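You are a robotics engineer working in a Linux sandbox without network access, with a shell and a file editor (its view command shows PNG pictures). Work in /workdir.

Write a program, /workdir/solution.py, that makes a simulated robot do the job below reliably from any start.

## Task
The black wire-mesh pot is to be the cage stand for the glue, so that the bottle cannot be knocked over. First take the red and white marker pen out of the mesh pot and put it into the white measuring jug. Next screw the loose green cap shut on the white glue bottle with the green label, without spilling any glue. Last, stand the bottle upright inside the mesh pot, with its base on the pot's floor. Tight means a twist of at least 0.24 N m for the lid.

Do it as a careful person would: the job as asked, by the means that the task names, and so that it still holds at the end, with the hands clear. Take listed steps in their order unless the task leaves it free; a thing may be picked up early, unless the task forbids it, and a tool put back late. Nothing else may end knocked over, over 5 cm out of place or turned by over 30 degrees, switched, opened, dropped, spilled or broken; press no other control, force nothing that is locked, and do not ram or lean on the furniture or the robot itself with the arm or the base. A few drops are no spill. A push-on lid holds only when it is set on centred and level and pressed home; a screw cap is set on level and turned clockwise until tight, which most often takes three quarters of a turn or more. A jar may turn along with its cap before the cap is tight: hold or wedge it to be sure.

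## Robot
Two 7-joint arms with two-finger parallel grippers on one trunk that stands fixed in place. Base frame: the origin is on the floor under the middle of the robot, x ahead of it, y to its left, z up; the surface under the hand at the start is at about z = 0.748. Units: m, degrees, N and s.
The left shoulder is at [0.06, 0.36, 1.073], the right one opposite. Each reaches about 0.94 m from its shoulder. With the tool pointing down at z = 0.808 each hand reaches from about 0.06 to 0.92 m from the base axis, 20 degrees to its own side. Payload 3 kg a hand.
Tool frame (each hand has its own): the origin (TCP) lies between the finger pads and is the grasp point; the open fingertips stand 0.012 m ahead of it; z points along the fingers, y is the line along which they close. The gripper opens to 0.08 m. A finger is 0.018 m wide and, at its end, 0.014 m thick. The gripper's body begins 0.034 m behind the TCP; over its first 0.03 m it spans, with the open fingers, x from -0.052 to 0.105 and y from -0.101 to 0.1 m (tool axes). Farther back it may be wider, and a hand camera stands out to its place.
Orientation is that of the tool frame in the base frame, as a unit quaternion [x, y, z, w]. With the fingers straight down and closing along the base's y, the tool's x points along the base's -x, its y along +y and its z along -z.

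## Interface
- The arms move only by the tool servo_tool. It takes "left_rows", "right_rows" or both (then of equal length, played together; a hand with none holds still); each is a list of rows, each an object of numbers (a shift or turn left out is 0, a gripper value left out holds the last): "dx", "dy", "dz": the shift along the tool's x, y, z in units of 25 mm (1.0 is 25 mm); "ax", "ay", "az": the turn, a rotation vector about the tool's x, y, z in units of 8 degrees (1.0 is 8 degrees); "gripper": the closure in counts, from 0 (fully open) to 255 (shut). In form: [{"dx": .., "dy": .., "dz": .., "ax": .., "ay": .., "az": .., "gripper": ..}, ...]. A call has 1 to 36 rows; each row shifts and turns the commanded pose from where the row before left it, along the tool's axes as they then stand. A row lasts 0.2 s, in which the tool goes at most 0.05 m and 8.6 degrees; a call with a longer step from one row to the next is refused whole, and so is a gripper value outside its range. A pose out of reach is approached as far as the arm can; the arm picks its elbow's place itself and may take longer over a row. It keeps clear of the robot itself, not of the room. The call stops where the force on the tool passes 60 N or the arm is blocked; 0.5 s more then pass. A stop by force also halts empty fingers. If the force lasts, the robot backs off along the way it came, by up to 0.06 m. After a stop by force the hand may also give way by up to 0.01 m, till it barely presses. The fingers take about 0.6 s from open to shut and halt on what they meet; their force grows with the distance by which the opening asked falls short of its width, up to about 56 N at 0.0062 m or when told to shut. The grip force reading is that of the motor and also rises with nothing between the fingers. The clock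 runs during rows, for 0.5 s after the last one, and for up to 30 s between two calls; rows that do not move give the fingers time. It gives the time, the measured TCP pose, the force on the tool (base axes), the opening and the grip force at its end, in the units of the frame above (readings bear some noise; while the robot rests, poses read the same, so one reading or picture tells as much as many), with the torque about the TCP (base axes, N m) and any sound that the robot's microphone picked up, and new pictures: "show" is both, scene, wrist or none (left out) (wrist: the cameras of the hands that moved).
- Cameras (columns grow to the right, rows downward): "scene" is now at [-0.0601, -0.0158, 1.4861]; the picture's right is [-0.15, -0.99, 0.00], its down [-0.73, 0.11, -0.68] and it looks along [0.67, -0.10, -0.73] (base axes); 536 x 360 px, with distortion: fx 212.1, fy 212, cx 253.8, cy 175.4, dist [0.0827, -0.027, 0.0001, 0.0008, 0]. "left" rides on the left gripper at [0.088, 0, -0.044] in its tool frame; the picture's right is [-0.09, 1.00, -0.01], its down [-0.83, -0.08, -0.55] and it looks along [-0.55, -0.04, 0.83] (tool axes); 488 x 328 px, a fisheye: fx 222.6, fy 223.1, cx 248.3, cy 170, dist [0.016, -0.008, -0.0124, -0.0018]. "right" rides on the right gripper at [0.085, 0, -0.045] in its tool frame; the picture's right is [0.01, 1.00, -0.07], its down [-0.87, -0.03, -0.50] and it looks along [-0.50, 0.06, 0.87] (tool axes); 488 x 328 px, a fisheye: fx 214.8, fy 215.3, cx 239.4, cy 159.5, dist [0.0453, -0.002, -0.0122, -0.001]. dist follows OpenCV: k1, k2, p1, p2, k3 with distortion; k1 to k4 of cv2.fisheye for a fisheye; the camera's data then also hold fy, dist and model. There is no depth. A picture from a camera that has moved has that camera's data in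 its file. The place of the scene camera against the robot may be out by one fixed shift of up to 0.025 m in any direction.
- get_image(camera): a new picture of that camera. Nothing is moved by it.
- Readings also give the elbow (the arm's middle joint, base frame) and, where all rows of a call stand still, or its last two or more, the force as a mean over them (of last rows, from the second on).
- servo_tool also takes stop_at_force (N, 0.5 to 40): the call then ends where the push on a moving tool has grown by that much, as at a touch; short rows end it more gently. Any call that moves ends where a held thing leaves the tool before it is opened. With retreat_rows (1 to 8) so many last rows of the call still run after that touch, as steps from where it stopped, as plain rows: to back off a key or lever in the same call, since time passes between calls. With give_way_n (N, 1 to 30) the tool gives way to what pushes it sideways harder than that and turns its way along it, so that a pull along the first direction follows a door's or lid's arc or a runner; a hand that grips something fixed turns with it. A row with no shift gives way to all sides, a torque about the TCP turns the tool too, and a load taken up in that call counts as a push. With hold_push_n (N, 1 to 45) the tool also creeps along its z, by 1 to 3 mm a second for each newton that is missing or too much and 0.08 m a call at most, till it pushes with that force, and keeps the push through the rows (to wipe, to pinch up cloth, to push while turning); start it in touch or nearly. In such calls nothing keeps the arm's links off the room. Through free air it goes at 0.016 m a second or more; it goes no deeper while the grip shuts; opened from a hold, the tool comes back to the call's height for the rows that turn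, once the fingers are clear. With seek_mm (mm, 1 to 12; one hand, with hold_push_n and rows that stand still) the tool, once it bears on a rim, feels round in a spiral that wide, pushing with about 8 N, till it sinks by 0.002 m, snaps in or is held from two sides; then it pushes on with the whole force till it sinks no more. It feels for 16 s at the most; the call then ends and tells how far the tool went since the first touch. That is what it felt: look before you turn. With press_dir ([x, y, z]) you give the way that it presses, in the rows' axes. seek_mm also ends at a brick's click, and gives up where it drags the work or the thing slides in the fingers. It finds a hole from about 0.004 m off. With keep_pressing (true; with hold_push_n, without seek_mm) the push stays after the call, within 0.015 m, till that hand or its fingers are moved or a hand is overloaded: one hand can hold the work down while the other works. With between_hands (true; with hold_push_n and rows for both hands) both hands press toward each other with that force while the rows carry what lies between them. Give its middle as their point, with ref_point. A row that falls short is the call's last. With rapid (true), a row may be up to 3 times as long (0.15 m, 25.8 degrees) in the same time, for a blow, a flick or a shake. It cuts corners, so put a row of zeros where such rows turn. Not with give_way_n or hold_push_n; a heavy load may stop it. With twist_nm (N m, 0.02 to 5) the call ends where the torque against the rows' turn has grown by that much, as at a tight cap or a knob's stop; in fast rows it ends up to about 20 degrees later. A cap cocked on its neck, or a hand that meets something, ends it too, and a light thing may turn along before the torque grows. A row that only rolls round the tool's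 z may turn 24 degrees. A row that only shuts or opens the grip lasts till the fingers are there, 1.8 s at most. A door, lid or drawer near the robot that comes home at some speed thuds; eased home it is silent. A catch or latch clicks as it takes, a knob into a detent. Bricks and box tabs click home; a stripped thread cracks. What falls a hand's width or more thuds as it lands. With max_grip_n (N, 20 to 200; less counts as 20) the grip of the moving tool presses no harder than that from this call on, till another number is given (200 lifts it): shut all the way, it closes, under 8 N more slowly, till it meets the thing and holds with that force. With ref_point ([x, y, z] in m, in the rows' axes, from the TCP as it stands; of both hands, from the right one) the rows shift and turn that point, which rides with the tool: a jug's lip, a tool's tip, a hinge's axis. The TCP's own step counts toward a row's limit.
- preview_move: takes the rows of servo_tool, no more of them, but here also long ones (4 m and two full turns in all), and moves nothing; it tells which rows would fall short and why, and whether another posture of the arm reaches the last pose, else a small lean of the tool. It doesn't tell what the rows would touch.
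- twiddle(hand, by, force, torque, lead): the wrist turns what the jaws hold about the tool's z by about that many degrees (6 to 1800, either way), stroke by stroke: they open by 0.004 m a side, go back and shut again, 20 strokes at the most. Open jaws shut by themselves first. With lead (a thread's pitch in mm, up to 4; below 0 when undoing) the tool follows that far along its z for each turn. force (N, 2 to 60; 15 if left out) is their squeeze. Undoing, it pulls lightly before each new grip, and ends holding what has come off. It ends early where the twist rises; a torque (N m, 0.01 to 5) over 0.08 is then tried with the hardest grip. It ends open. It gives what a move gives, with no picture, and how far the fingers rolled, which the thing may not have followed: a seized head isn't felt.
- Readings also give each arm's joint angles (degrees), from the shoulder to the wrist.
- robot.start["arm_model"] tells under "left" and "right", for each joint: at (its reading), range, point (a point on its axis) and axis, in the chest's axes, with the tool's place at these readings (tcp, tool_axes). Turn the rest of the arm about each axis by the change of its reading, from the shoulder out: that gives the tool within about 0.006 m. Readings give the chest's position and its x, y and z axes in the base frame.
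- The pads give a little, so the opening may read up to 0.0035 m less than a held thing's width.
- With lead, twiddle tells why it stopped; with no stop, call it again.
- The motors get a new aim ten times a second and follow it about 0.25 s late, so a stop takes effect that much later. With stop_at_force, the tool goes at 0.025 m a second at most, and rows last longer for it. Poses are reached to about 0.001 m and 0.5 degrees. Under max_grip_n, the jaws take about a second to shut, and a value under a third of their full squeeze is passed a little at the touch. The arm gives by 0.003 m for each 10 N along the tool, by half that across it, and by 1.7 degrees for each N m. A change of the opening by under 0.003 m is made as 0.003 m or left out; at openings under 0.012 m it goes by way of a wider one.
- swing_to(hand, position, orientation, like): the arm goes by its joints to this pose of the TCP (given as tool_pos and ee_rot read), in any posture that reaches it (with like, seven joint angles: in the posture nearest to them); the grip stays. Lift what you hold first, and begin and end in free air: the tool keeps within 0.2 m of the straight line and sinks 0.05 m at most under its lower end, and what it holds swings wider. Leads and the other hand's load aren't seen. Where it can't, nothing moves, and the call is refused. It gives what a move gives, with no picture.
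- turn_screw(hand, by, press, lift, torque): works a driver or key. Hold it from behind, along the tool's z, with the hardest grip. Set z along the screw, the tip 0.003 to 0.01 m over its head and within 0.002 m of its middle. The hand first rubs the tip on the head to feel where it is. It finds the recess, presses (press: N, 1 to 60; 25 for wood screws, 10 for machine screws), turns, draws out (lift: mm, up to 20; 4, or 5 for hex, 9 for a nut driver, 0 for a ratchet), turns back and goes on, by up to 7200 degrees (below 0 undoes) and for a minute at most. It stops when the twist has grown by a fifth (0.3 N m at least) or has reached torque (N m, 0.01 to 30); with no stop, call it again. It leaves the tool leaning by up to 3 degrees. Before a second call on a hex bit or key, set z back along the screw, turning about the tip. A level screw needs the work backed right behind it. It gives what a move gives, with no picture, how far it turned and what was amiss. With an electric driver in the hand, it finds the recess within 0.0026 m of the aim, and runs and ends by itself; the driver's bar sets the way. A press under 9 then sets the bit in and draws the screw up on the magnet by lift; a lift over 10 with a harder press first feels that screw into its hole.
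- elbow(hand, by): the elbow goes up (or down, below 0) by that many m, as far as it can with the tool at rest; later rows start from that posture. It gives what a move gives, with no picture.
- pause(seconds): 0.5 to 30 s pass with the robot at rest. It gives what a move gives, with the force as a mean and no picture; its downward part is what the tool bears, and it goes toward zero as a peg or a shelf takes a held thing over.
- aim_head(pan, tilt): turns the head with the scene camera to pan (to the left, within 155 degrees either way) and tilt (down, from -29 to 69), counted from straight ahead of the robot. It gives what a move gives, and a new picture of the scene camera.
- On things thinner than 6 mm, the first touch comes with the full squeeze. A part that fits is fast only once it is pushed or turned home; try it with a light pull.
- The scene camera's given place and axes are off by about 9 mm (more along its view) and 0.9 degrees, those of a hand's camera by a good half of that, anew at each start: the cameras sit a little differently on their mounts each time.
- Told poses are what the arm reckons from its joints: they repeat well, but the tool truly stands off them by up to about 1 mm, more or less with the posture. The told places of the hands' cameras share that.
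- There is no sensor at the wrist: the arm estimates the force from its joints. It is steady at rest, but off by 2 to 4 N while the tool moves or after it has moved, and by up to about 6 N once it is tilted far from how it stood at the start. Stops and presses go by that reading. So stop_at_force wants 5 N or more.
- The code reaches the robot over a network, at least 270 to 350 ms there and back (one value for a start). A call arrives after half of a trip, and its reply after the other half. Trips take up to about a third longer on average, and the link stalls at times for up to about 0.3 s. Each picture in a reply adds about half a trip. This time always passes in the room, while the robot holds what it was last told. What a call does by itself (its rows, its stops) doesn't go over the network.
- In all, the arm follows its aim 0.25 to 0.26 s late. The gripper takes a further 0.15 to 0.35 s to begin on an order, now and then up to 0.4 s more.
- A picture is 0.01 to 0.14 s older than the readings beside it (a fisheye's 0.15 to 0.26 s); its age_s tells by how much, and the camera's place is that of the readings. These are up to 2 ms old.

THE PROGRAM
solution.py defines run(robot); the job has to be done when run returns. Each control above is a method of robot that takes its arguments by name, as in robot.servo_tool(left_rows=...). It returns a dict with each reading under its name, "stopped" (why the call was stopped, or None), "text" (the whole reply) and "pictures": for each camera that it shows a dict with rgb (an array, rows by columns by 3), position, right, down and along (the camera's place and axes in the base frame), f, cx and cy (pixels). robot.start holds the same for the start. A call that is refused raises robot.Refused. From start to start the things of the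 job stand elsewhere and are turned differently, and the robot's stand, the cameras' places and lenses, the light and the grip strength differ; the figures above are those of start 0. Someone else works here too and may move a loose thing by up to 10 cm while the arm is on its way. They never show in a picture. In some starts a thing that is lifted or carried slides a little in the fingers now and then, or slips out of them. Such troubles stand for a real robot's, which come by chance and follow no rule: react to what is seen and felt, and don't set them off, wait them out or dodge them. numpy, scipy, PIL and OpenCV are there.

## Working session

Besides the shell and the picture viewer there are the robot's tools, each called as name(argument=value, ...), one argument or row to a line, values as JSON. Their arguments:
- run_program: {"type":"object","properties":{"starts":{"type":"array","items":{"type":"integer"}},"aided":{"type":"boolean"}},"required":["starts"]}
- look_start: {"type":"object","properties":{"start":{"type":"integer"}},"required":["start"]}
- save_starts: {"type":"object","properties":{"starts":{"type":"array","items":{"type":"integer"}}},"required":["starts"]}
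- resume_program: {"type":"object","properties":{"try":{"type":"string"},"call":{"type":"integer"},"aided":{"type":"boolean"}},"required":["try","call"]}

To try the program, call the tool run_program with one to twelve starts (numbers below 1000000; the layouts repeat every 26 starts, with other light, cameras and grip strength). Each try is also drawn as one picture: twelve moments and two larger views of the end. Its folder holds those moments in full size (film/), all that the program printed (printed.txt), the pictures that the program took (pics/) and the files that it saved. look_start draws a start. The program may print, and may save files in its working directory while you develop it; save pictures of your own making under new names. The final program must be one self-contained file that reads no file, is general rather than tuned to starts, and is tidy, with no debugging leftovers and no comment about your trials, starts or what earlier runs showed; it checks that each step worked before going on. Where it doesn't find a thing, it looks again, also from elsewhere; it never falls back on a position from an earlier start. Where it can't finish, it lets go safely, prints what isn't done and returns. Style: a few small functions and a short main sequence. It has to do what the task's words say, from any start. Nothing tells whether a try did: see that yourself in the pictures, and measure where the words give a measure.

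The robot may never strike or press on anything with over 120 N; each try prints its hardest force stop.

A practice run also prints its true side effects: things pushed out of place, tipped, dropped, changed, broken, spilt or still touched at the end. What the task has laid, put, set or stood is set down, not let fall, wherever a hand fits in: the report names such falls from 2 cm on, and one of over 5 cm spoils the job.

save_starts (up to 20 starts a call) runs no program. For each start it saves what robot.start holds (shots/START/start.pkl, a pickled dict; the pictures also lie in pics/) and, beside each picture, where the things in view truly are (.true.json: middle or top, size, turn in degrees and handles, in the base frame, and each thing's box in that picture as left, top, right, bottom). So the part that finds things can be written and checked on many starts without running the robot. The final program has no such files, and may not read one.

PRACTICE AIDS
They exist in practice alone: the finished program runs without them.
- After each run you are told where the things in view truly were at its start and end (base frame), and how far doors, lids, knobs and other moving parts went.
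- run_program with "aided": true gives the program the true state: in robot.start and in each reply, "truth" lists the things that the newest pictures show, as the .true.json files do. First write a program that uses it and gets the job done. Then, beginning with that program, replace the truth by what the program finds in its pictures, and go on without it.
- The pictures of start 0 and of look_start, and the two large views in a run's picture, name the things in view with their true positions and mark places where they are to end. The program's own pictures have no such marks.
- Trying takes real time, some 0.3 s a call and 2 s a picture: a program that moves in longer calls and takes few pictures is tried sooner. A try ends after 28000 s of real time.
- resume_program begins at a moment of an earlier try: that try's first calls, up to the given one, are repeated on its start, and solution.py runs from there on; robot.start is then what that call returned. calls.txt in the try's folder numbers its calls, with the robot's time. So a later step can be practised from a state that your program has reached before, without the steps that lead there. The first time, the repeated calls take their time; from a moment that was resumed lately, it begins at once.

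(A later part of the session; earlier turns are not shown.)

```bash
cd /workdir && ls runs | tail -12 && ls runs/014_start13 && cat runs/014_start13/printed.txt | head -30 && cut -c1-260 runs/014_start13/trace.txt | grep -v survey | sed -n 1,140p
```

```text
013_start15
013_start16
013_start17
013_start18
013_start20
013_start21
013_start22
013_start9
014_start10
014_start13
014_start17
014_start23
calls.txt
film
film.png
log.pkl
pics
printed.txt
solution.py
trace.txt
Trouble: stopped in row 4 (right hand): the held thing left the tool; the commanded pose is now the measured one
Trouble: stopped in row 4 (right hand): the held thing left the tool; the commanded pose is now the measured one
Trouble: the left hand does not get to [ 0.699 -0.07   0.978]
Trouble: the left hand does not get to [ 0.699 -0.07   0.978]
Trouble: the cap is not to be seen
Trouble: the cap is not to be seen
Trouble: the cap is not to be seen
Trouble: the cap is not to be seen
Trouble: the cap is not to be seen
Trouble: the cap is not to be seen
Trouble: the cap is not to be seen
Trouble: the cap is not to be seen
Trouble: the cap is not to be seen
Trouble: the cap is not to be seen
Trouble: the cap is not to be seen
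Trouble: the cap is not to be seen
Trouble: the cap is not to be seen
Trouble: the cap is not to be seen
Not done: cap onto bottle, bottle into pot
1    T {'marker': ([0.605, -0.244, 0.83], -127.0, 90), 'jug': ([0.627, -0.462, 0.831], 126.0, 0), 'pot': ([0.596, -0.229, 0.807], 127.0, 0), 'cap': ([0.703, 0.227, 0.766], -82.0, 0), 'bottle': ([0.728, -0.13, 0.827], -146.0, 0)}
33 SURVEY 0.7585 False ['jug 0.77 (0.637,-0.475) e2', 'pot 0.55 (0.597,-0.229) e1', 'bottle 0.70 (0.729,-0.131) e1', 'marker 0.77 (0.605,-0.244) e1', 'cap 0.91 (0.703,0.226) e1']
33 GRIP ('right', 1, 0, 0.126, 15)
34 78.9 marker_into_jug/carry/pick/open r  [0.5001, -0.4297, 1.0682] w 0.052 0.0 F [-0.3, 1.6, -0.7] Mz -0.05 -0.01 q [17, -19, -25, 138, -9, 60, -152]  
35 81.3 marker_into_jug/carry/pick/travel/move r  [0.6055, -0.2434, 0.9985] w 0.052 0.1 F [2.1, -0.9, 1.5] Mz -0.19 -0.14 q [29, 7, -17, 122, 3, 52, -166]  
36 RECHECK marker 0.65 (0.603,-0.244) e2
37 83.4 marker_into_jug/carry/pick/move r  [0.603, -0.2445, 0.9367] w 0.052 0.0 F [0.2, -0.3, 0.5] Mz -0.2 -0.04 q [28, 12, -16, 125, 5, 44, -168]  
38 RECHECK marker 0.74 (0.603,-0.244) e2
39 87.3 marker_into_jug/carry/pick/creep/move r {'stop_at_force': 7} [0.6035, -0.2443, 0.8864] w 0.052 0.0 F [-0.3, -0.9, 1.1] Mz -0.2 -0.01 q [26, 18, -14, 126, 7, 37, -170]  
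40 91.4 marker_into_jug/carry/pick/shut r {'max_grip_n': 20} [0.6035, -0.2443, 0.8864] w 0.0169 17.0 F [-0.3, -0.9, 1.1] Mz -0.2 -0.02 q [26, 18, -14, 126, 7, 37, -170]  
40    T {'marker': ([0.605, -0.244, 0.83], -155.0, 90)}
41 92.9 marker_into_jug/carry/pick/move r  [0.6031, -0.2443, 0.9526] w 0.006 0.2 F [-0.7, 0.6, -0.5] Mz -0.19 -0.04 q [26, 10, -15, 125, 4, 46, -167] stopped in row 4 (right hand): the held thing left the tool; the commanded pose  
41    T {'marker': ([0.604, -0.244, 0.83], -98.0, 91)}
42 94.5 make_safe l  [0.4999, 0.4302, 1.0679] w 0.08 0.1 F [0.9, 0.0, 0.0] Mz -0.19 -0.05 q [64, -44, -63, 135, -40, 73, -127]  
42    T {'marker': ([0.604, -0.244, 0.83], -122.0, 90)}
43 96.0 make_safe/let_go/open l  [0.4999, 0.4302, 1.0679] w 0.08 0.1 F [1.1, 0.1, 0.1] Mz -0.19 -0.05 q [64, -44, -63, 135, -40, 73, -127]  
44 98.2 make_safe/let_go/move l  [0.4997, 0.4298, 1.1376] w 0.08 0.1 F [0.6, -0.2, -0.8] Mz -0.12 -0.06 q [63, -44, -57, 128, -36, 82, -129]  
45 99.8 make_safe/let_go/park/move l  [0.5002, 0.4301, 1.0788] w 0.08 0.0 F [0.8, -0.4, 0.2] Mz -0.08 -0.01 q [64, -44, -62, 134, -40, 74, -127]  
46 101.2 make_safe/let_go/park/travel/move l  [0.5001, 0.4301, 1.0789] w 0.08 0.0 F [0.8, -0.4, 0.2] Mz -0.08 -0.02 q [64, -44, -62, 134, -40, 74, -127]  
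47 102.7 make_safe r  [0.6031, -0.2443, 0.9526] w 0.0 10.6 F [-0.8, 0.7, -0.4] Mz -0.07 -0.02 q [26, 10, -15, 125, 4, 46, -167]  
48 104.7 make_safe/let_go/open r  [0.6031, -0.2443, 0.9526] w 0.025 0.0 F [-0.7, 0.6, -0.4] Mz -0.07 -0.01 q [26, 10, -15, 125, 4, 46, -167]  
49 106.9 make_safe/let_go/move r  [0.6026, -0.2445, 1.0225] w 0.025 0.0 F [0.0, 0.2, -0.4] Mz -0.1 -0.01 q [26, 4, -14, 121, 1, 55, -166]  
50 108.5 make_safe/let_go/park/move r  [0.603, -0.2447, 1.0791] w 0.025 0.1 F [0.1, 1.2, -1.5] Mz -0.01 -0.08 q [26, 1, -14, 116, 0, 63, -165]  
51 110.9 make_safe/let_go/park/travel/move r  [0.4993, -0.4299, 1.0779] w 0.025 0.0 F [-0.3, 0.6, -0.3] Mz -0.14 0.02 q [14, -19, -21, 137, -8, 61, -153]  
83 SURVEY 0.7585 False ['jug 0.75 (0.637,-0.475) e2', 'pot 0.56 (0.598,-0.229) e2', 'bottle 0.75 (0.729,-0.131) e1', 'marker 0.78 (0.604,-0.244) e0', 'cap 0.90 (0.703,0.227) e0']
83 GRIP ('right', 1, 0, 0.126, 15)
84 176.7 marker_into_jug/carry/pick/open r  [0.4998, -0.43, 1.0782] w 0.052 0.0 F [-0.6, -0.9, 0.8] Mz -0.07 0.03 q [51, -32, -54, 136, -27, 67, -137]  
85 179.2 marker_into_jug/carry/pick/travel/move r  [0.6049, -0.2434, 0.9988] w 0.052 0.1 F [1.1, -0.8, 0.0] Mz 0.03 0.02 q [76, 15, -67, 122, 17, 53, -177]  
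86 RECHECK marker 0.61 (0.603,-0.244) e1
87 181.3 marker_into_jug/carry/pick/move r  [0.6029, -0.2447, 0.9367] w 0.052 0.1 F [0.3, 0.7, 0.0] Mz -0.03 0.08 q [70, 22, -60, 124, 26, 47, -183]  
88 RECHECK marker 0.65 (0.601,-0.244) e3
89 185.2 marker_into_jug/carry/pick/creep/move r {'stop_at_force': 7} [0.6004, -0.243, 0.8864] w 0.052 0.0 F [1.1, -0.2, -0.2] Mz -0.13 -0.07 q [65, 28, -53, 125, 34, 42, -188]  
90 189.4 marker_into_jug/carry/pick/shut r {'max_grip_n': 20} [0.6004, -0.243, 0.8864] w 0.0168 17.4 F [1.0, -0.2, -0.2] Mz -0.13 -0.07 q [65, 28, -53, 125, 34, 42, -188]  
90    T {'marker': ([0.604, -0.244, 0.83], -117.0, 90)}
91 190.8 marker_into_jug/carry/pick/move r  [0.6009, -0.2438, 0.9628] w 0.0138 0.1 F [-0.5, -0.1, 0.3] Mz -0.18 0.02 q [73, 18, -63, 124, 22, 49, -180] stopped in row 4 (right hand): the held thing left the tool; the commanded pose  
91    T {'marker': ([0.604, -0.243, 0.83], -111.0, 91)}
92 192.4 make_safe l  [0.5, 0.4305, 1.0784] w 0.08 0.0 F [0.0, -0.1, 0.0] Mz -0.18 -0.02 q [128, 23, -140, 136, 16, 63, -172]  
92    T {'marker': ([0.604, -0.243, 0.83], -119.0, 91)}
93 193.8 make_safe/let_go/open l  [0.5, 0.4305, 1.0784] w 0.08 0.0 F [0.2, 0.1, 0.0] Mz -0.18 -0.01 q [128, 23, -140, 136, 16, 63, -172]  
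94 196.0 make_safe/let_go/move l  [0.5002, 0.4303, 1.1485] w 0.08 0.1 F [0.5, 0.4, -0.6] Mz -0.27 0.0 q [128, 26, -143, 128, 16, 74, -173]  
95 197.6 make_safe/let_go/park/move l  [0.5003, 0.4302, 1.0783] w 0.08 0.0 F [0.8, 0.4, 0.1] Mz -0.11 0.01 q [128, 23, -140, 136, 16, 63, -172]  
96 199.0 make_safe/let_go/park/travel/move l  [0.5003, 0.4302, 1.0783] w 0.08 0.1 F [0.8, 0.3, 0.2] Mz -0.12 0.0 q [128, 23, -140, 136, 16, 63, -172]  
97 200.6 make_safe r  [0.6008, -0.2437, 0.9625] w 0.0006 0.0 F [0.4, 0.1, 1.2] Mz -0.11 0.01 q [73, 18, -63, 124, 22, 50, -180]  
98 202.4 make_safe/let_go/open r  [0.6008, -0.2437, 0.9625] w 0.0256 0.1 F [0.3, 0.1, 1.1] Mz -0.11 0.0 q [73, 18, -63, 124, 22, 50, -180]  
99 204.6 make_safe/let_go/move r  [0.6006, -0.2443, 1.0324] w 0.0256 0.0 F [-0.6, 0.3, -0.5] Mz -0.18 -0.05 q [81, 9, -71, 120, 11, 57, -172]  
100 206.2 make_safe/let_go/park/move r  [0.6006, -0.2445, 1.0784] w 0.0256 0.0 F [-0.4, 0.0, -0.8] Mz 0.03 -0.03 q [84, 2, -72, 117, 2, 63, -166]  
101 208.6 make_safe/let_go/park/travel/move r  [0.5, -0.4302, 1.0787] w 0.0256 0.0 F [0.2, 0.8, 1.4] Mz -0.03 0.04 q [53, -34, -56, 135, -29, 68, -136]  
132 SURVEY 0.7585 False ['jug 0.77 (0.637,-0.475) e2', 'pot 0.53 (0.597,-0.230) e1', 'bottle 0.76 (0.729,-0.131) e1', 'marker 0.75 (0.604,-0.243) e0', 'cap 0.90 (0.703,0.227) e0']
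132 GRIP ('right', 1, 0, 0.126, 15)
133 274.5 marker_into_jug/carry/pick/open r  [0.5001, -0.4297, 1.078] w 0.0516 0.1 F [0.0, -1.3, -1.3] Mz -0.06 0.03 q [127, 24, -139, 136, 17, 63, -173]  
134 276.9 marker_into_jug/carry/pick/travel/move r  [0.6043, -0.2425, 0.9985] w 0.0516 0.1 F [0.4, -1.3, -0.1] Mz -0.19 -0.05 q [136, -12, -122, 122, -13, 53, -156]  
135 RECHECK marker 0.58 (0.603,-0.243) e1
136 279.0 marker_into_jug/carry/pick/move r  [0.6028, -0.2429, 0.9366] w 0.0516 0.2 F [-0.6, 0.8, -0.3] Mz -0.15 0.07 q [140, -19, -126, 124, -22, 46, -150]  
137 RECHECK marker 0.63 (0.602,-0.243) e2
138 282.9 marker_into_jug/carry/pick/creep/move r {'stop_at_force': 7} [0.6021, -0.2433, 0.8863] w 0.0516 0.1 F [-1.2, 0.6, 0.1] Mz -0.16 0.03 q [142, -27, -129, 125, -32, 42, -144]  
139 287.1 marker_into_jug/carry/pick/shut r {'max_grip_n': 20} [0.6021, -0.2435, 0.8864] w 0.0167 16.9 F [-1.3, 0.6, 0.1] Mz -0.16 0.04 q [142, -27, -129, 125, -32, 42, -144]  
139    T {'marker': ([0.604, -0.244, 0.83], -126.0, 90)}
140 290.1 marker_into_jug/carry/pick/move r  [0.6019, -0.2426, 1.0614] w 0.0167 16.6 F [-0.2, 0.5, -0.8] Mz -0.23 -0.04 q [123, -5, -109, 118, -6, 61, -161]  
140    T {'marker': ([0.604, -0.243, 1.005], -120.0, 90)}
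141 294.5 marker_into_jug/carry/travel/move r  [0.6371, -0.4754, 1.0629] w 0.0167 16.8 F [-0.4, -0.4, -0.7] Mz -0.38 -0.02 q [116, -12, -124, 110, -12, 63, -157]  
141    T {'marker': ([0.639, -0.477, 1.006], -140.0, 90)}
142    T {'marker': ([0.639, -0.476, 1.006], -132.0, 90)}
142 RECHECK jug 0.59 (0.637,-0.477) e4
143 296.4 marker_into_jug/carry/move r  [0.6369, -0.4764, 1.064] w 0.0167 17.1 F [-0.5, -0.2, -1.2] Mz -0.38 0.02 q [116, -12, -124, 110, -12, 63, -157]  
143    T {'marker': ([0.639, -0.477, 1.007], -132.0, 90)}
144 301.6 marker_into_jug/carry/creep/move r {'stop_at_force': 7} [0.6376, -0.4764, 0.9677] w 0.0167 16.7 F [0.4, 0.8, 2.4] Mz -0.36 0.07 q [120, -22, -128, 116, -22, 52, -151]  
144    T {'marker': ([0.64, -0.477, 0.911], -125.0, 90)}
145    T {'marker': ([0.64, -0.477, 0.911], -130.0, 90)}
145 RECHECK jug 0.39 (0.636,-0.476) e3
146 305.3 marker_into_jug/carry/set_down/creep/move r {'stop_at_force': 7} [0.6369, -0.4774, 0.9188] w 0.0167 16.7 F [0.2, 0.4, 0.6] Mz -0.32 -0.06 q [122, -26, -132, 117, -27, 47, -148]  
146    T {'marker': ([0.639, -0.478, 0.862], -130.0, 90)}
147 308.7 marker_into_jug/carry/set_down/touch r {'stop_at_force': 5} [0.6373, -0.477, 0.8863] w 0.0167 16.8 F [-0.5, 0.2, 3.4] Mz -0.39 -0.01 q [125, -30, -135, 118, -30, 44, -146] stopped in row 13 (right hand): the force on the tool changed by as much as wa
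147    T {'marker': ([0.639, -0.478, 0.83], -159.0, 90)}
148 310.5 marker_into_jug/carry/set_down/let_go/open r  [0.6373, -0.4771, 0.8863] w 0.0417 0.0 F [-0.5, 0.2, 3.3] Mz -0.38 -0.01 q [125, -30, -135, 118, -30, 44, -146]  
149 312.7 marker_into_jug/carry/set_down/let_go/move r  [0.6369, -0.4769, 0.9561] w 0.0417 0.0 F [-1.8, -0.4, 0.0] Mz -0.36 -0.12 q [120, -23, -129, 116, -23, 51, -150]  
149    T {'marker': ([0.639, -0.478, 0.83], -157.0, 90)}
150 314.8 marker_into_jug/carry/set_down/let_go/park/move r  [0.6372, -0.4767, 1.0789] w 0.0417 0.1 F [-0.1, -0.1, -1.3] Mz -0.26 0.04 q [114, -12, -122, 109, -11, 65, -158]  
151 316.7 marker_into_jug/carry/set_down/let_go/park/travel/move r  [0.5, -0.4306, 1.0782] w 0.0417 0.1 F [-0.2, 0.2, 1.0] Mz -0.04 0.08 q [118, 28, -132, 136, 23, 65, -177]  
185 SURVEY 0.7585 True ['jug 0.71 (0.637,-0.475) e2', 'pot 0.59 (0.596,-0.229) e0', 'bottle 0.74 (0.729,-0.131) e1', 'cap 0.90 (0.703,0.226) e1']
185 GRIP ('right', 1, 0, 0.134, 15)
186 385.7 cap_onto_bottle/carry/pick/open r  [0.5002, -0.4305, 1.0777] w 0.0566 0.2 F [-1.1, -0.7, 0.1] Mz -0.2 -0.03 q [127, 24, -139, 136, 17, 63, -173]  
187 388.9 cap_onto_bottle/carry/pick/travel/move r  [0.7287, -0.1308, 0.9975] w 0.0566 0.0 F [0.5, -0.6, 0.3] Mz -0.2 0.0 q [159, -47, -122, 81, -40, 74, -144]  
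188 RECHECK bottle 0.80 (0.729,-0.131) e2
189 391.0 cap_onto_bottle/carry/pick/move r  [0.7294, -0.1305, 0.9432] w 0.0566 0.0 F [0.3, -1.1, 0.0] Mz -0.1 0.01 q [158, -53, -122, 84, -46, 70, -142]  
190 RECHECK bottle 0.78 (0.729,-0.131) e1
191 394.9 cap_onto_bottle/carry/pick/creep/move r {'stop_at_force': 7} [0.7295, -0.1306, 0.8928] w 0.0566 0.1 F [-0.1, 0.9, 0.6] Mz -0.1 -0.01 q [158, -57, -124, 85, -50, 66, -140]  
192 398.9 cap_onto_bottle/carry/pick/shut r {'max_grip_n': 20} [0.7295, -0.1306, 0.8929] w 0.0219 18.0 F [-0.1, 0.8, 0.5] Mz -0.1 -0.03 q [158, -57, -124, 85, -50, 66, -140]  
193 400.4 cap_onto_bottle/carry/pick/move r  [0.7294, -0.1316, 0.9026] w 0.0219 17.5 F [-0.7, 0.2, -1.6] Mz 0.03 0.03 q [158, -56, -123, 85, -49, 67, -140]  
193    T {'bottle': ([0.728, -0.131, 0.837], -146.0, 0)}
194 402.6 cap_onto_bottle/carry/travel/move r  [0.6988, -0.0707, 0.902] w 0.0219 17.9 F [0.6, -1.7, -1.5] Mz 0.09 0.02 q [160, -57, -119, 87, -53, 67, -138]  
194    T {'bottle': ([0.698, -0.07, 0.837], -141.0, 1)}
195 404.6 cap_onto_bottle/carry/set_down/touch r {'stop_at_force': 5} [0.6997, -0.0706, 0.8931] w 0.0219 17.9 F [0.1, 0.2, -0.4] Mz 0.09 0.03 q [161, -58, -120, 87, -54, 66, -138] stopped in row 6 (right hand): the force on the tool changed by as much as was a
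195    T {'bottle': ([0.699, -0.07, 0.827], -141.0, 1)}
196 406.4 cap_onto_bottle/carry/set_down/let_go/open r  [0.6985, -0.0705, 0.8928] w 0.0469 0.1 F [0.2, 0.3, -0.5] Mz 0.1 -0.03 q [161, -58, -120, 87, -54, 66, -138]  
196    T {'bottle': ([0.698, -0.069, 0.827], -141.0, 0)}
197 408.6 cap_onto_bottle/carry/set_down/let_go/move r  [0.6981, -0.0708, 0.9625] w 0.0469 0.1 F [-0.3, 0.6, 0.5] Mz 0.04 -0.02 q [159, -54, -115, 86, -50, 72, -139]  
198 410.4 cap_onto_bottle/carry/set_down/let_go/park/move r  [0.6987, -0.0699, 1.0788] w 0.0469 0.0 F [0.4, 0.5, 1.1] Mz 0.02 0.05 q [160, -48, -110, 76, -45, 85, -143]  
199 413.7 cap_onto_bottle/carry/set_down/let_go/park/travel/move r  [0.5004, -0.4308, 1.0771] w 0.0469 0.0 F [-0.9, 0.0, 0.0] Mz -0.01 -0.01 q [65, -45, -63, 134, -41, 75, -126]  
200 415.2 cap_onto_bottle/carry/set_down/let_go/park/travel/move r  [0.5009, -0.4298, 1.0783] w 0.0469 0.0 F [-0.8, -0.3, -0.2] Mz -0.01 -0.08 q [65, -45, -63, 134, -41, 75, -126]  
234 SURVEY 0.7585 True ['jug 0.74 (0.637,-0.475) e3', 'pot 0.58 (0.598,-0.230) e2', 'bottle 0.73 (0.699,-0.070) e1', 'cap 0.90 (0.703,0.227) e0']
234 GRIP ('left', 1, 0, 0.016, 15)
235 484.7 cap_onto_bottle/pick/open l  [0.5007, 0.4299, 1.0784] w 0.062 0.0 F [1.1, -0.3, 0.3] Mz -0.1 -0.02 q [86, -82, -63, 130, -66, 105, -109]  
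236 487.5 cap_onto_bottle/pick/travel/move l  [0.7025, 0.2266, 0.9991] w 0.062 0.1 F [1.3, 0.1, 0.0] Mz -0.1 0.01 q [134, -77, -84, 94, -77, 95, -128]  
237 RECHECK cap 0.78 (0.702,0.227) e1
238 490.1 cap_onto_bottle/pick/move l  [0.7013, 0.2262, 0.8246] w 0.062 0.1 F [0.7, -0.1, -0.6] Mz -0.31 0.08 q [134, -84, -99, 97, -86, 80, -127]  
239 RECHECK cap 0.94 (0.702,0.226) e2
240 494.0 cap_onto_bottle/pick/creep/move l {'stop_at_force': 7} [0.7017, 0.225, 0.7739] w 0.062 0.1 F [0.8, -0.5, -0.2] Mz -0.31 0.09 q [136, -84, -106, 95, -86, 74, -127]  
241 497.0 cap_onto_bottle/pick/shut l {'max_grip_n': 30} [0.7017, 0.225, 0.7739] w 0.0269 26.8 F [0.9, -0.3, -0.1] Mz -0.31 0.09 q [136, -84, -106, 95, -86, 74, -127]  
241    T {'cap': ([0.703, 0.225, 0.766], -82.0, 0)}
242 500.4 cap_onto_bottle/pick/move l  [0.7021, 0.225, 0.9741] w 0.0269 27.4 F [0.9, -0.5, -0.9] Mz -0.02 0.05 q [133, -72, -91, 95, -72, 88, -129]  
242    T {'cap': ([0.703, 0.225, 0.967], -82.0, 0)}
243 502.6 cap_onto_bottle/travel/move l  [0.7395, 0.1468, 0.9789] w 0.0269 27.0 F [1.4, 0.0, 0.2] Mz -0.01 0.06 q [150, -72, -94, 79, -71, 89, -113]  
243    T {'cap': ([0.741, 0.147, 0.971], -65.0, 1)}
244 504.6 cap_onto_bottle/hold_bottle/open r  [0.4994, -0.4304, 1.0784] w 0.0799 0.1 F [0.0, 0.8, 1.6] Mz 0.01 0.07 q [74, -59, -65, 133, -51, 85, -118]  
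244    T {'cap': ([0.74, 0.147, 0.971], -65.0, 1)}
245 507.5 cap_onto_bottle/hold_bottle/travel r  [0.6252, -0.0551, 1.0821] w 0.0799 0.0 F [3.0, -3.9, -0.5] Mz -0.06 0.38 q [46, 8, -7, 126, -118, 60, -38]  
245    T {'cap': ([0.74, 0.148, 0.971], -65.0, 1)}
246 508.9 cap_onto_bottle/hold_bottle/travel/move r  [0.6251, -0.0569, 1.0824] w 0.0799 0.1 F [3.3, -3.0, -0.3] Mz -0.03 0.37 q [46, 8, -7, 127, -119, 59, -38]  
246    T {'cap': ([0.74, 0.147, 0.971], -65.0, 1)}
247 RECHECK bottle 0.65 (0.699,-0.069) e1
248 517.4 cap_onto_bottle/hold_bottle/creep/move r {'stop_at_force': 7} [0.6264, -0.0564, 0.9021] w 0.0799 0.1 F [0.8, -2.0, 0.3] Mz -0.03 0.33 q [46, 31, -6, 123, -124, 69, -20]  
249 521.8 cap_onto_bottle/hold_bottle/creep/move r {'stop_at_force': 7} [0.6273, -0.0566, 0.8223] w 0.0799 0.1 F [1.4, -2.8, 0.4] Mz -0.03 0.4 q [46, 42, -5, 118, -124, 72, -14]  
250 523.2 cap_onto_bottle/hold_bottle/creep/move r {'stop_at_force': 7} [0.6246, -0.0555, 0.8225] w 0.0799 0.0 F [2.6, -3.6, 0.4] Mz -0.03 0.37 q [46, 42, -5, 118, -124, 73, -14]  
251 RECHECK bottle 0.64 (0.697,-0.069) e1
252 527.9 cap_onto_bottle/hold_bottle/creep/move r {'stop_at_force': 7} [0.6955, -0.0678, 0.8185] w 0.0799 0.2 F [2.2, -1.3, -2.0] Mz 0.05 0.33 q [41, 48, -7, 107, -128, 66, -16]  
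253 531.0 cap_onto_bottle/hold_bottle/shut r {'max_grip_n': 40} [0.6954, -0.0686, 0.8184] w 0.0447 33.4 F [2.4, -1.3, -2.8] Mz 0.06 0.3 q [41, 48, -7, 107, -128, 66, -16]  
254 533.2 cap_onto_bottle/set_cap_on/travel/move l  [0.7179, 0.032, 0.9778] w 0.0269 27.8 F [1.0, 0.8, -0.4] Mz -0.07 0.36 q [164, -77, -91, 70, -77, 94, -122]  
254    T {'cap': ([0.719, 0.032, 0.97], -81.0, 0)}
255 534.3 cap_onto_bottle/set_cap_on/travel/move l  [0.718, 0.0313, 0.9776] w 0.0269 26.9 F [0.9, 1.4, -0.5] Mz 0.01 0.37 q [164, -77, -91, 70, -77, 94, -122]  
256 535.9 make_safe l  [0.718, 0.0314, 0.9777] w 0.0269 26.8 F [1.0, 1.5, -0.7] Mz 0.02 0.36 q [164, -77, -91, 70, -77, 94, -122]  
257 537.3 make_safe/move l  [0.718, 0.0316, 0.9745] w 0.0269 26.3 F [0.8, -0.1, -0.1] Mz -0.02 0.36 q [164, -77, -91, 70, -77, 93, -122]  
257    T {'cap': ([0.719, 0.032, 0.967], -81.0, 0)}
258 541.1 make_safe/travel/move l  [0.702, 0.2256, 0.9746] w 0.0269 27.4 F [0.9, 0.2, -0.1] Mz -0.18 0.39 q [133, -78, -86, 95, -77, 92, -128]  
258    T {'cap': ([0.703, 0.226, 0.967], -82.0, 0)}
259 545.6 make_safe/touch l {'stop_at_force': 5} [0.7025, 0.2258, 0.9157] w 0.0221 0.0 F [1.3, 1.1, 0.3] Mz -0.2 0.42 q [133, -81, -91, 96, -81, 88, -128] stopped in row 20 (left hand): the held thing left the tool; the commanded pose  thud
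259    T {'cap': ([0.677, 0.217, 0.766], -54.0, 0)}
260 547.4 make_safe/let_go/open l  [0.7025, 0.2258, 0.9156] w 0.0471 0.1 F [1.3, 1.3, 0.3] Mz -0.21 0.42 q [133, -81, -91, 96, -81, 88, -127]  
261 549.6 make_safe/let_go/move l  [0.7023, 0.2257, 0.9854] w 0.0471 0.1 F [1.3, 0.1, -0.6] Mz -0.29 0.43 q [134, -76, -86, 94, -76, 93, -128]  
262 551.4 make_safe/let_go/park/move l  [0.7021, 0.2259, 1.0788] w 0.0471 0.1 F [0.2, 0.0, -0.4] Mz -0.16 0.39 q [136, -70, -80, 87, -70, 100, -131]  
263 554.2 make_safe/let_go/park/travel/move l  [0.5003, 0.4294, 1.0786] w 0.0471 0.0 F [0.8, 0.5, 0.3] Mz -0.15 0.43 q [85, -80, -63, 130, -65, 103, -109]  
```

```bash
cd /workdir && cat data.py t5.py mont.py; nproc; free -g
```

```text
import pickle,glob,cv2,numpy as np,sys
from mont import mont
np.set_printoptions(precision=4,suppress=True,linewidth=170)
NAMES={'pen':'marker pen','jug':'measuring jug','pot':'pen pot','cap':'lid','bottle':'glue bottle'}
def load(run):
    L=pickle.load(open(f'{run}/log.pkl','rb'));T={}
    for e in L:
        e['pic']['rgb']=cv2.imdecode(e['pic'].pop('png'),1)
        T=dict(T)
        for t in e['truth'] or []: T[t['name']]=t
        e['T']=T
    for a,b in zip(L[-2::-1],L[:0:-1]): a['T']={**b['T'],**a['T']}
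    return L
def foot(e,name,z):
    t=e['T'][NAMES[name]];p=np.array(t.get('centre') or t['top'])
    if name=='jug': p[:2]-=0.014*np.array([np.cos(np.radians(t['yaw'])),np.sin(np.radians(t['yaw']))])
    p[2]=z;return p
def table(L): return L[0]['T']['glue bottle']['foot_top_z'][0]
exec(compile(''.join(open(f'src/{n}.py').read() for n in('head','view','shape','arm','job')),'solution.py','exec'))
from types import SimpleNamespace as NS
def mk(e,M=None):
    s=e['state'];c=e['cam']
    v=View(e['pic'],NS(pos=np.array(s[c+'_tool_pos']),rot=Rot.from_quat(s[c+'_ee_rot']),width=s[c+'_gripper_width'],mount=np.zeros(6) if M is None else M[c]));v.e=e;return v
def surv(L,M=None): return [mk(e,M) for e in L if e['cam']!='scene' and e['tag'][:5]=='surve']
def bench_of(M,V):
    b=Bench(NS(start=pickle.load(open('shots/0/start.pkl','rb'))));b.height=M['z'];b.strip=bare_strip(V,b.height)
    b.things=find_things(V,grid(b.over((b.strip[1]+0.19,-0.1)),(0.25,0.7),0.005));return b
from data import *
import time
from multiprocessing import Pool
def f(run):
    L=load('runs/'+run[4:]);M=pickle.load(open(run,'rb'));V=surv(L,M);e=V[-1].e;t=time.time()
    b=bench_of(M,V);out=run[13:]+f' strip {bearing(b.strip[0]):.0f} {b.strip[1]:.2f} {b.strip[2]:.2f}';T=b.things
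    for n in NAMES: out+=f" {n[0]} "+(f"{T[k].score:.2f}/{span(T[k].foot-foot(e,n,0))*1000:.0f}" if (k:=n.replace('pen','marker')) in T else 'MISSING')
    d=T['handle'].foot-T['jug'].foot;out+=f" h {span(d):.3f} {(bearing(d)-e['T']['measuring jug']['yaw']+180)%360-180:.0f}"
    out+=f' {time.time()-t:.0f}s';t=time.time()
    G=lambda g: f'{g.arm.side[0]}{g.lean}/{g.cost:.0f}' if g else 'NONE'
    def plan(th,goal): lift=b.lift(th,goal);return f' {G(roomiest(b,th,top_grips(b,th,goal,lift)))} {lift:.2f}'
    out+=' | M'+plan(T['marker'],T['jug'].foot);del T['marker']
    bottle,cap=T['bottle'],T['cap']
    spot,h=b.free_spot(b.right,bottle,WAIST,87,lambda spot,heading:b.left.reaches(spot+0.22*UP,attitude(heading-36)) and not(span(spot-cap.foot)<0.115 or b.lift(bottle,spot)>SKIM))
    out+=f' | {(spot-bottle.foot)[:2].round(2)} {h:.0f}'+plan(bottle,spot);T['bottle']=bottle._replace(foot=spot,shape=SHUT_BOTTLE)
    out+=' | C '+G(roomiest(b,cap,[g for g in top_grips(b,cap,cap.foot,0.2) if g.arm is b.left and not g.lean]));del T['cap']
    return out+' | B'+plan(T['bottle'],T['pot'].foot)+f' {time.time()-t:.0f}s'
cv2.setNumThreads(1)
for o in Pool(2).map(f,sorted(glob.glob('cal/*'))): print(o)
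import sys,cv2,numpy as np
def mont(files,out,cols,scale=1.0):
    ims=[cv2.imread(f) if isinstance(f,str) else f for f in files]
    ims=[cv2.resize(i,None,fx=scale,fy=scale,interpolation=cv2.INTER_CUBIC) for i in ims]
    h=max(i.shape[0] for i in ims);w=max(i.shape[1] for i in ims)
    rows=(len(ims)+cols-1)//cols
    M=np.zeros((rows*h,cols*w,3),np.uint8)
    for k,i in enumerate(ims): M[k//cols*h:k//cols*h+i.shape[0],k%cols*w:k%cols*w+i.shape[1]]=i
    cv2.imwrite(out,M)
if __name__=='__main__':
    mont(sys.argv[4:],sys.argv[1],int(sys.argv[2]),float(sys.argv[3]))
2
               total        used        free      shared  buff/cache   available
Mem:               3           0           3           0           0           3
Swap:              0           0           0
```

```bash
cd /workdir && cut -c1-330 runs/014_start13/trace.txt | grep -v survey | awk '$1>300' | head -50; sed -n 1,40p runs/014_start13/trace.txt | cut -c1-200
```

```text
301 634.4 cap_onto_bottle/pick/travel/move l  [0.675, 0.2151, 0.9975] w 0.0621 0.0 F [1.1, 0.0, -0.1] Mz -0.22 0.08 q [132, -79, -82, 99, -78, 97, -126]  
302 635.8 cap_onto_bottle/pick/travel/move l  [0.6767, 0.215, 0.9984] w 0.0621 0.1 F [0.7, 0.5, -0.7] Mz -0.15 0.08 q [132, -79, -82, 99, -78, 96, -126]  
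303 RECHECK cap 0.78 (0.676,0.216) e1
304 638.5 cap_onto_bottle/pick/move l  [0.6765, 0.2162, 0.8243] w 0.0621 0.1 F [0.5, -1.0, 0.3] Mz -0.03 0.03 q [132, -82, -100, 102, -85, 78, -125]  
305 RECHECK cap 0.94 (0.676,0.216) e2
306 642.1 cap_onto_bottle/pick/creep/move l {'stop_at_force': 7} [0.6767, 0.2151, 0.7742] w 0.0621 0.0 F [1.1, -0.2, -0.1] Mz -0.22 0.01 q [134, -84, -106, 101, -87, 73, -125]  
307 645.3 cap_onto_bottle/pick/shut l {'max_grip_n': 30} [0.6767, 0.2151, 0.7743] w 0.0268 25.7 F [1.0, 0.3, 0.2] Mz -0.28 0.02 q [134, -84, -106, 101, -87, 73, -124]  
307    T {'cap': ([0.677, 0.215, 0.766], -54.0, 0)}
308 648.7 cap_onto_bottle/pick/move l  [0.6759, 0.2149, 0.9743] w 0.0269 26.4 F [1.7, 0.7, -1.0] Mz -0.24 -0.04 q [131, -71, -89, 101, -72, 87, -127]  
308    T {'cap': ([0.676, 0.215, 0.967], -54.0, 3)}
309 650.9 cap_onto_bottle/travel/move l  [0.739, 0.1463, 0.9786] w 0.0266 28.2 F [0.5, 0.2, -0.7] Mz -0.11 0.03 q [150, -72, -94, 79, -71, 89, -113]  
309    T {'cap': ([0.739, 0.147, 0.971], -34.0, 1)}
310 652.7 cap_onto_bottle/hold_bottle/open r  [0.4996, -0.4296, 1.0784] w 0.0798 0.0 F [-0.3, -1.0, 1.7] Mz -0.12 0.03 q [22, -21, -29, 137, -12, 62, -150]  
311 656.3 cap_onto_bottle/hold_bottle/travel r  [0.625, -0.0555, 1.083] w 0.0798 0.0 F [2.5, -3.6, -1.1] Mz -0.1 0.4 q [41, 8, -2, 127, -119, 60, -38]  
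312 657.7 cap_onto_bottle/hold_bottle/travel/move r  [0.625, -0.0569, 1.0816] w 0.0798 0.0 F [3.0, -2.5, -1.3] Mz -0.1 0.33 q [41, 8, -2, 127, -119, 60, -38]  
313 RECHECK bottle 0.66 (0.699,-0.069) e2
314 666.2 cap_onto_bottle/hold_bottle/creep/move r {'stop_at_force': 7} [0.6264, -0.0575, 0.9016] w 0.0798 0.1 F [3.8, -3.3, -0.7] Mz -0.03 0.44 q [46, 31, -5, 123, -124, 69, -20]  
315 670.6 cap_onto_bottle/hold_bottle/creep/move r {'stop_at_force': 7} [0.6265, -0.058, 0.8214] w 0.0798 0.0 F [1.4, -3.1, 0.1] Mz -0.06 0.55 q [46, 43, -5, 118, -124, 73, -15]  
316 672.0 cap_onto_bottle/hold_bottle/creep/move r {'stop_at_force': 7} [0.6257, -0.0558, 0.8224] w 0.0798 0.0 F [0.9, -3.1, -1.0] Mz -0.05 0.48 q [46, 43, -5, 118, -124, 73, -15]  
317 RECHECK bottle 0.71 (0.698,-0.069) e0
318 676.7 cap_onto_bottle/hold_bottle/creep/move r {'stop_at_force': 7} [0.694, -0.0688, 0.8181] w 0.0798 0.1 F [1.8, -4.0, -1.4] Mz -0.05 0.52 q [42, 48, -7, 107, -128, 67, -16]  
319 679.8 cap_onto_bottle/hold_bottle/shut r {'max_grip_n': 40} [0.694, -0.0689, 0.8183] w 0.0448 32.7 F [1.7, -4.1, -1.4] Mz -0.05 0.52 q [42, 48, -7, 107, -128, 67, -16]  
319    T {'bottle': ([0.698, -0.07, 0.827], -141.0, 0)}
320 682.0 cap_onto_bottle/set_cap_on/travel/move l  [0.7176, 0.0305, 0.9784] w 0.0266 28.2 F [1.1, 0.8, -1.0] Mz -0.18 0.53 q [164, -76, -92, 70, -76, 93, -122]  
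320    T {'cap': ([0.718, 0.031, 0.97], -50.0, 1)}
321 683.0 cap_onto_bottle/set_cap_on/travel/move l  [0.7177, 0.0309, 0.9786] w 0.0266 28.1 F [1.1, 0.9, -1.2] Mz -0.18 0.54 q [164, -76, -92, 70, -76, 93, -122]  
321    T {'cap': ([0.718, 0.031, 0.971], -50.0, 1)}
322 684.6 make_safe l  [0.7177, 0.0309, 0.9786] w 0.0266 28.0 F [1.1, 1.0, -1.1] Mz -0.18 0.54 q [164, -76, -92, 70, -76, 93, -122]  
323 686.0 make_safe/move l  [0.7177, 0.0307, 0.9741] w 0.0266 28.3 F [1.0, 0.3, -0.9] Mz -0.13 0.52 q [164, -76, -92, 71, -76, 93, -122]  
323    T {'cap': ([0.718, 0.031, 0.966], -50.0, 1)}
324 689.8 make_safe/travel/move l  [0.6767, 0.2159, 0.974] w 0.0266 27.8 F [0.3, -0.6, -0.3] Mz -0.16 0.47 q [131, -77, -86, 100, -76, 91, -126]  
324    T {'cap': ([0.677, 0.216, 0.966], -51.0, 2)}
325 697.8 make_safe/touch l {'stop_at_force': 5} [0.6771, 0.215, 0.8654] w 0.0266 28.2 F [1.5, 0.3, 0.1] Mz -0.08 0.48 q [131, -82, -95, 102, -83, 83, -125]  
325    T {'cap': ([0.677, 0.215, 0.858], -51.0, 2)}
326 705.1 make_safe/touch l {'stop_at_force': 5} [0.6775, 0.2146, 0.7748] w 0.0266 28.4 F [0.6, 0.4, 0.7] Mz -0.05 0.46 q [134, -84, -105, 100, -87, 74, -125] stopped in row 33 (left hand): the force on the tool changed by as much as was a 
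326    T {'cap': ([0.677, 0.215, 0.767], -51.0, 2)}
327 706.9 make_safe/let_go/open l  [0.6775, 0.2146, 0.7748] w 0.0516 0.1 F [0.6, 0.5, 0.2] Mz -0.04 0.45 q [134, -84, -105, 100, -87, 74, -125]  
327    T {'cap': ([0.677, 0.226, 0.767], -51.0, 5)}
328 709.1 make_safe/let_go/move l  [0.6767, 0.2148, 0.8449] w 0.0516 0.2 F [1.5, 0.5, -0.3] Mz -0.1 0.46 q [132, -80, -100, 102, -81, 78, -125]  
328    T {'cap': ([0.676, 0.227, 0.838], -51.0, 4)}
329 711.5 make_safe/let_go/park/move l  [0.6751, 0.2146, 1.0779] w 0.0516 0.1 F [1.6, 0.6, -1.4] Mz -0.27 0.53 q [132, -66, -82, 94, -66, 96, -129]  
329    T {'cap': ([0.675, 0.227, 1.07], -51.0, 3)}
330 712.9 make_safe/let_go/park/move l  [0.6773, 0.2145, 1.0787] w 0.0516 0.0 F [0.9, 0.3, -1.2] Mz 0.04 0.52 q [132, -66, -82, 93, -66, 96, -130]  
330    T {'cap': ([0.677, 0.227, 1.071], -51.0, 3)}
331 715.5 make_safe/let_go/park/travel/move l  [0.5, 0.4314, 1.0782] w 0.0516 0.0 F [1.1, -0.5, -0.6] Mz -0.09 0.47 q [83, -75, -64, 130, -62, 99, -111]  
331    T {'cap': ([0.494, 0.442, 1.07], -23.0, 2)}
332 717.1 make_safe r  [0.6939, -0.0689, 0.8183] w 0.0448 33.4 F [3.4, -3.5, -1.4] Mz -0.14 0.46 q [42, 48, -7, 107, -128, 67, -16]  
332    T {'cap': ([0.494, 0.442, 1.071], -23.0, 2)}
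333 718.9 make_safe/let_go/open r  [0.6939, -0.0689, 0.8183] w 0.0698 0.1 F [3.4, -3.8, -1.4] Mz -0.13 0.45 q [42, 48, -7, 107, -128, 67, -16]  
333    T {'bottle': ([0.698, -0.07, 0.827], -142.0, 0)}
1 1.5 survey/park/move l  [0.5053, 0.1294, 1.068] w 0.08 0.0 F [1.4, -0.1, 0.4] Mz -0.01 0.01 q [21, -8, 6, 128, 1, 60, 27]  
1    T {'marker': ([0.605, -0.244, 0.83], -127.0, 90), 'jug': ([0.627, -0.462, 0.831], 126.0, 0), 'pot': ([0.596, -0.229, 0.807], 127.0, 0), 'cap': ([0.703, 0.227, 0.766], -82.0, 0), 'bottle': ([0.728
2 5.1 survey/park/travel/move l  [0.5023, 0.2802, 1.0681] w 0.08 0.0 F [0.0, -0.1, 0.7] Mz -0.2 0.01 q [22, -17, -12, 137, -4, 59, -80]  
3 7.9 survey/park/travel/move l  [0.4992, 0.4296, 1.068] w 0.08 0.0 F [1.0, -0.4, 0.4] Mz -0.09 0.01 q [22, -20, -30, 138, -11, 60, -150]  
4 11.3 survey/travel/move r  [0.6193, -0.4289, 1.0865] w 0.08 0.1 F [0.4, -0.6, -1.0] Mz -0.06 0.04 q [-6, 2, -1, 114, 0, 64, -93]  
5 15.1 survey/travel/move r  [0.7206, -0.4009, 1.0477] w 0.08 0.1 F [-1.2, -0.4, 1.1] Mz -0.1 0.04 q [-10, 10, 7, 119, 2, 23, -185]  
7 18.4 survey/travel/move r  [0.7391, -0.1187, 1.0486] w 0.08 0.1 F [0.1, -1.5, 0.0] Mz -0.2 -0.03 q [11, 27, 11, 87, -10, 57, -140]  
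8 19.8 survey/travel/move r  [0.7405, -0.1209, 1.0474] w 0.08 0.1 F [0.0, -1.0, 0.4] Mz -0.21 0.05 q [11, 27, 11, 87, -10, 57, -140]  
10 23.5 survey/travel/move r  [0.6798, -0.4003, 1.0678] w 0.08 0.0 F [0.1, 0.5, 0.8] Mz -0.03 -0.12 q [-1, 13, -3, 102, 1, 65, -94]  
12 26.8 survey/travel/move r  [0.6004, -0.2597, 1.0733] w 0.08 0.0 F [2.0, -0.3, 0.4] Mz -0.19 0.09 q [10, 0, 1, 118, 0, 62, -19]  
13 28.9 survey/travel/move r  [0.5196, -0.1199, 1.0784] w 0.08 0.0 F [-0.6, 0.0, -0.4] Mz -0.13 -0.03 q [16, -10, 12, 131, -4, 50, 31]  
15 32.2 survey/travel/move r  [0.5509, -0.4001, 1.0774] w 0.08 0.1 F [-0.2, 1.2, -0.3] Mz -0.32 -0.09 q [2, -1, -6, 116, -1, 80, -4]  
17 34.1 survey/park/move r  [0.5515, -0.3999, 1.0682] w 0.08 0.2 F [0.0, -0.2, 0.5] Mz -0.24 -0.14 q [2, 0, -6, 117, -1, 78, -4]  
18 37.3 survey/park/travel/move r  [0.5255, -0.4155, 1.0678] w 0.08 0.1 F [2.3, 0.7, -1.7] Mz -0.17 -0.11 q [5, -12, -6, 132, -18, 64, -70]  
19 40.5 survey/park/travel/move r  [0.5004, -0.4301, 1.0679] w 0.08 0.1 F [-0.6, 0.9, 0.8] Mz -0.15 -0.01 q [17, -19, -25, 138, -9, 60, -152]  
20 42.9 survey/travel/move l  [0.7203, 0.3596, 1.0478] w 0.08 0.2 F [0.9, 1.8, -0.4] Mz -0.25 -0.03 q [26, 11, -27, 119, 12, 23, -188]  
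22 46.3 survey/travel/move l  [0.7391, 0.0795, 1.0473] w 0.08 0.1 F [0.3, 0.9, -0.6] Mz -0.08 0.03 q [42, 32, -24, 82, 10, 59, -148]  
24 50.0 survey/travel/move l  [0.6791, 0.3604, 1.0685] w 0.08 0.0 F [1.1, 0.2, 0.7] Mz -0.23 -0.02 q [38, 16, -42, 102, 12, 66, -98]  
26 53.2 survey/travel/move l  [0.599, 0.22, 1.0733] w 0.08 0.0 F [1.0, 0.3, -0.6] Mz -0.09 -0.11 q [58, 2, -43, 117, 2, 62, -16]  
27 55.4 survey/travel/move l  [0.5207, 0.079, 1.0775] w 0.08 0.1 F [0.3, 1.4, -0.3] Mz -0.11 0.02 q [63, -6, -29, 126, -11, 52, 40]  
29 58.7 survey/travel/move l  [0.5497, 0.3605, 1.0774] w 0.08 0.1 F [1.0, -1.1, 1.0] Mz -0.32 0.0 q [51, -2, -51, 117, -1, 79, 1]  
31 60.5 survey/park/move l  [0.5499, 0.3605, 1.0686] w 0.08 0.0 F [1.3, -0.7, 0.1] Mz -0.11 -0.01 q [51, -2, -51, 118, -1, 78, 1]  
32 63.7 survey/park/travel/move l  [0.525, 0.3949, 1.0676] w 0.08 0.0 F [1.6, 0.9, 1.0] Mz -0.18 -0.12 q [58, -20, -53, 131, -32, 70, -59]  
33 66.8 survey/park/travel/move l  [0.5001, 0.4306, 1.0678] w 0.08 0.0 F [1.0, -0.8, 0.4] Mz -0.05 -0.01 q [64, -44, -63, 135, -40, 73, -127]  
33 SURVEY 0.7585 False ['jug 0.77 (0.637,-0.475) e2', 'pot 0.55 (0.597,-0.229) e1', 'bottle 0.70 (0.729,-0.131) e1', 'marker 0.77 (0.605,-0.244) e1', 'cap 0.91 (0.703,0.226) e1']
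33 GRIP ('right', 1, 0, 0.126, 15)
34 78.9 marker_into_jug/carry/pick/open r  [0.5001, -0.4297, 1.0682] w 0.052 0.0 F [-0.3, 1.6, -0.7] Mz -0.05 -0.01 q [17, -19, -25, 138, -9, 60, -152]  
35 81.3 marker_into_jug/carry/pick/travel/move r  [0.6055, -0.2434, 0.9985] w 0.052 0.1 F [2.1, -0.9, 1.5] Mz -0.19 -0.14 q [29, 7, -17, 122, 3, 52, -166]  
36 RECHECK marker 0.65 (0.603,-0.244) e2
37 83.4 marker_into_jug/carry/pick/move r  [0.603, -0.2445, 0.9367] w 0.052 0.0 F [0.2, -0.3, 0.5] Mz -0.2 -0.04 q [28, 12, -16, 125, 5, 44, -168]  
38 RECHECK marker 0.74 (0.603,-0.244) e2
39 87.3 marker_into_jug/carry/pick/creep/move r {'stop_at_force': 7} [0.6035, -0.2443, 0.8864] w 0.052 0.0 F [-0.3, -0.9, 1.1] Mz -0.2 -0.01 q [26, 18, -14, 126, 7, 37, -170]  
40 91.4 marker_into_jug/carry/pick/shut r {'max_grip_n': 20} [0.6035, -0.2443, 0.8864] w 0.0169 17.0 F [-0.3, -0.9, 1.1] Mz -0.2 -0.02 q [26, 18, -14, 126, 7, 37, -170]  
40    T {'marker': ([0.605, -0.244, 0.83], -155.0, 90)}
41 92.9 marker_into_jug/carry/pick/move r  [0.6031, -0.2443, 0.9526] w 0.006 0.2 F [-0.7, 0.6, -0.5] Mz -0.19 -0.04 q [26, 10, -15, 125, 4, 46, -167] stopped in row 4 (right hand): the held thing left
41    T {'marker': ([0.604, -0.244, 0.83], -98.0, 91)}
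42 94.5 make_safe l  [0.4999, 0.4302, 1.0679] w 0.08 0.1 F [0.9, 0.0, 0.0] Mz -0.19 -0.05 q [64, -44, -63, 135, -40, 73, -127]  
42    T {'marker': ([0.604, -0.244, 0.83], -122.0, 90)}
43 96.0 make_safe/let_go/open l  [0.4999, 0.4302, 1.0679] w 0.08 0.1 F [1.1, 0.1, 0.1] Mz -0.19 -0.05 q [64, -44, -63, 135, -40, 73, -127]  
44 98.2 make_safe/let_go/move l  [0.4997, 0.4298, 1.1376] w 0.08 0.1 F [0.6, -0.2, -0.8] Mz -0.12 -0.06 q [63, -44, -57, 128, -36, 82, -129]  
```

```bash
cd /workdir && awk '$1>332 && $1<375' runs/014_start13/trace.txt | grep -E "cap|thud" | cut -c1-250 | head -30; grep -n -E "^(32[5-9]|33[0-1]) " runs/014_start13/calls.txt | cut -c1-400; ls runs/014_start13/pics | sed -n 1,400p | tr '\n' ' ' | cut -c1-1800
```

```text
334    T {'cap': ([0.494, 0.442, 1.071], -23.0, 1)}
335    T {'cap': ([0.494, 0.442, 1.07], -23.0, 1)}
336    T {'cap': ([0.494, 0.441, 1.07], -23.0, 1)}
337    T {'cap': ([0.494, 0.442, 1.07], -23.0, 1)}
339    T {'cap': ([0.494, 0.441, 1.071], -23.0, 0)}
354    T {'cap': ([0.706, 0.362, 1.051], -56.0, 27)}
356    T {'cap': ([0.722, 0.082, 1.049], -38.0, 10)}
358    T {'cap': ([0.652, 0.351, 1.069], 37.0, 1)}
360    T {'cap': ([0.578, 0.2, 1.075], 98.0, 1)}
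361    T {'cap': ([0.504, 0.058, 1.081], 127.0, 10)}
363 776.0 survey/travel/move l  [0.5326, 0.3501, 1.0885] w 0.0516 0.0 F [0.5, -1.5, -1.3] Mz -0.09 0.05 q [100, -58, -74, 115, -45, 101, 40]  thud, thud
325:325 697.8 s servo_tool
326:326 705.1 s servo_tool
327:327 706.9 s servo_tool
328:328 709.1 s servo_tool
329:329 711.5 s servo_tool
330:330 712.9 s servo_tool
331:331 715.5 s servo_tool
000_left.json 000_left.png 000_right.json 000_right.png 000_scene.json 000_scene.png 008_right.json 008_right.png 012_right.json 012_right.png 015_right.json 015_right.png 019_right.json 019_right.png 021_right.json 021_right.png 028_left.json 028_left.png 031_left.json 031_left.png 033_left.json 033_left.png 037_left.json 037_left.png 040_left.json 040_left.png 048_right.json 048_right.png 050_right.json 050_right.png 072_right.json 072_right.png 075_right.json 075_right.png 078_right.json 078_right.png 082_right.json 082_right.png 084_right.json 084_right.png 092_left.json 092_left.png 094_left.json 094_left.png 097_left.json 097_left.png 100_left.json 100_left.png 103_left.json 103_left.png 110_right.json 110_right.png 112_right.json 112_right.png 132_right.json 132_right.png 134_right.json 134_right.png 136_right.json 136_right.png 140_right.json 140_right.png 142_right.json 142_right.png 148_left.json 148_left.png 150_left.json 150_left.png 152_left.json 152_left.png 156_left.json 156_left.png 159_left.json 159_left.png 166_right.json 166_right.png 168_right.json 168_right.png 174_right.json 174_right.png 178_right.json 178_right.png 189_right.json 189_right.png 191_right.json 191_right.png 193_right.json 193_right.png 196_right.json 196_right.png 199_right.json 199_right.png 205_left.json 205_left.png 208_left.json 208_left.png 212_left.json 212_left.png 216_left.json 216_left.png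 218_left.json 218_left.png 225_right.json 225_right.png 227_right.json 227_right.png 244_right.json 244_right.png 246_right.json 246_right.png 248_right.json 248_right.png 251_right.json 251_right.png 254_right.json 254_right.png 261_left.json 261_left.png 264_left.json 264_left.png 266_left.json 266_left.png 269_left.json 269_left.png 272_left.json 272_left.png 278_left.json 278_left.pn
```

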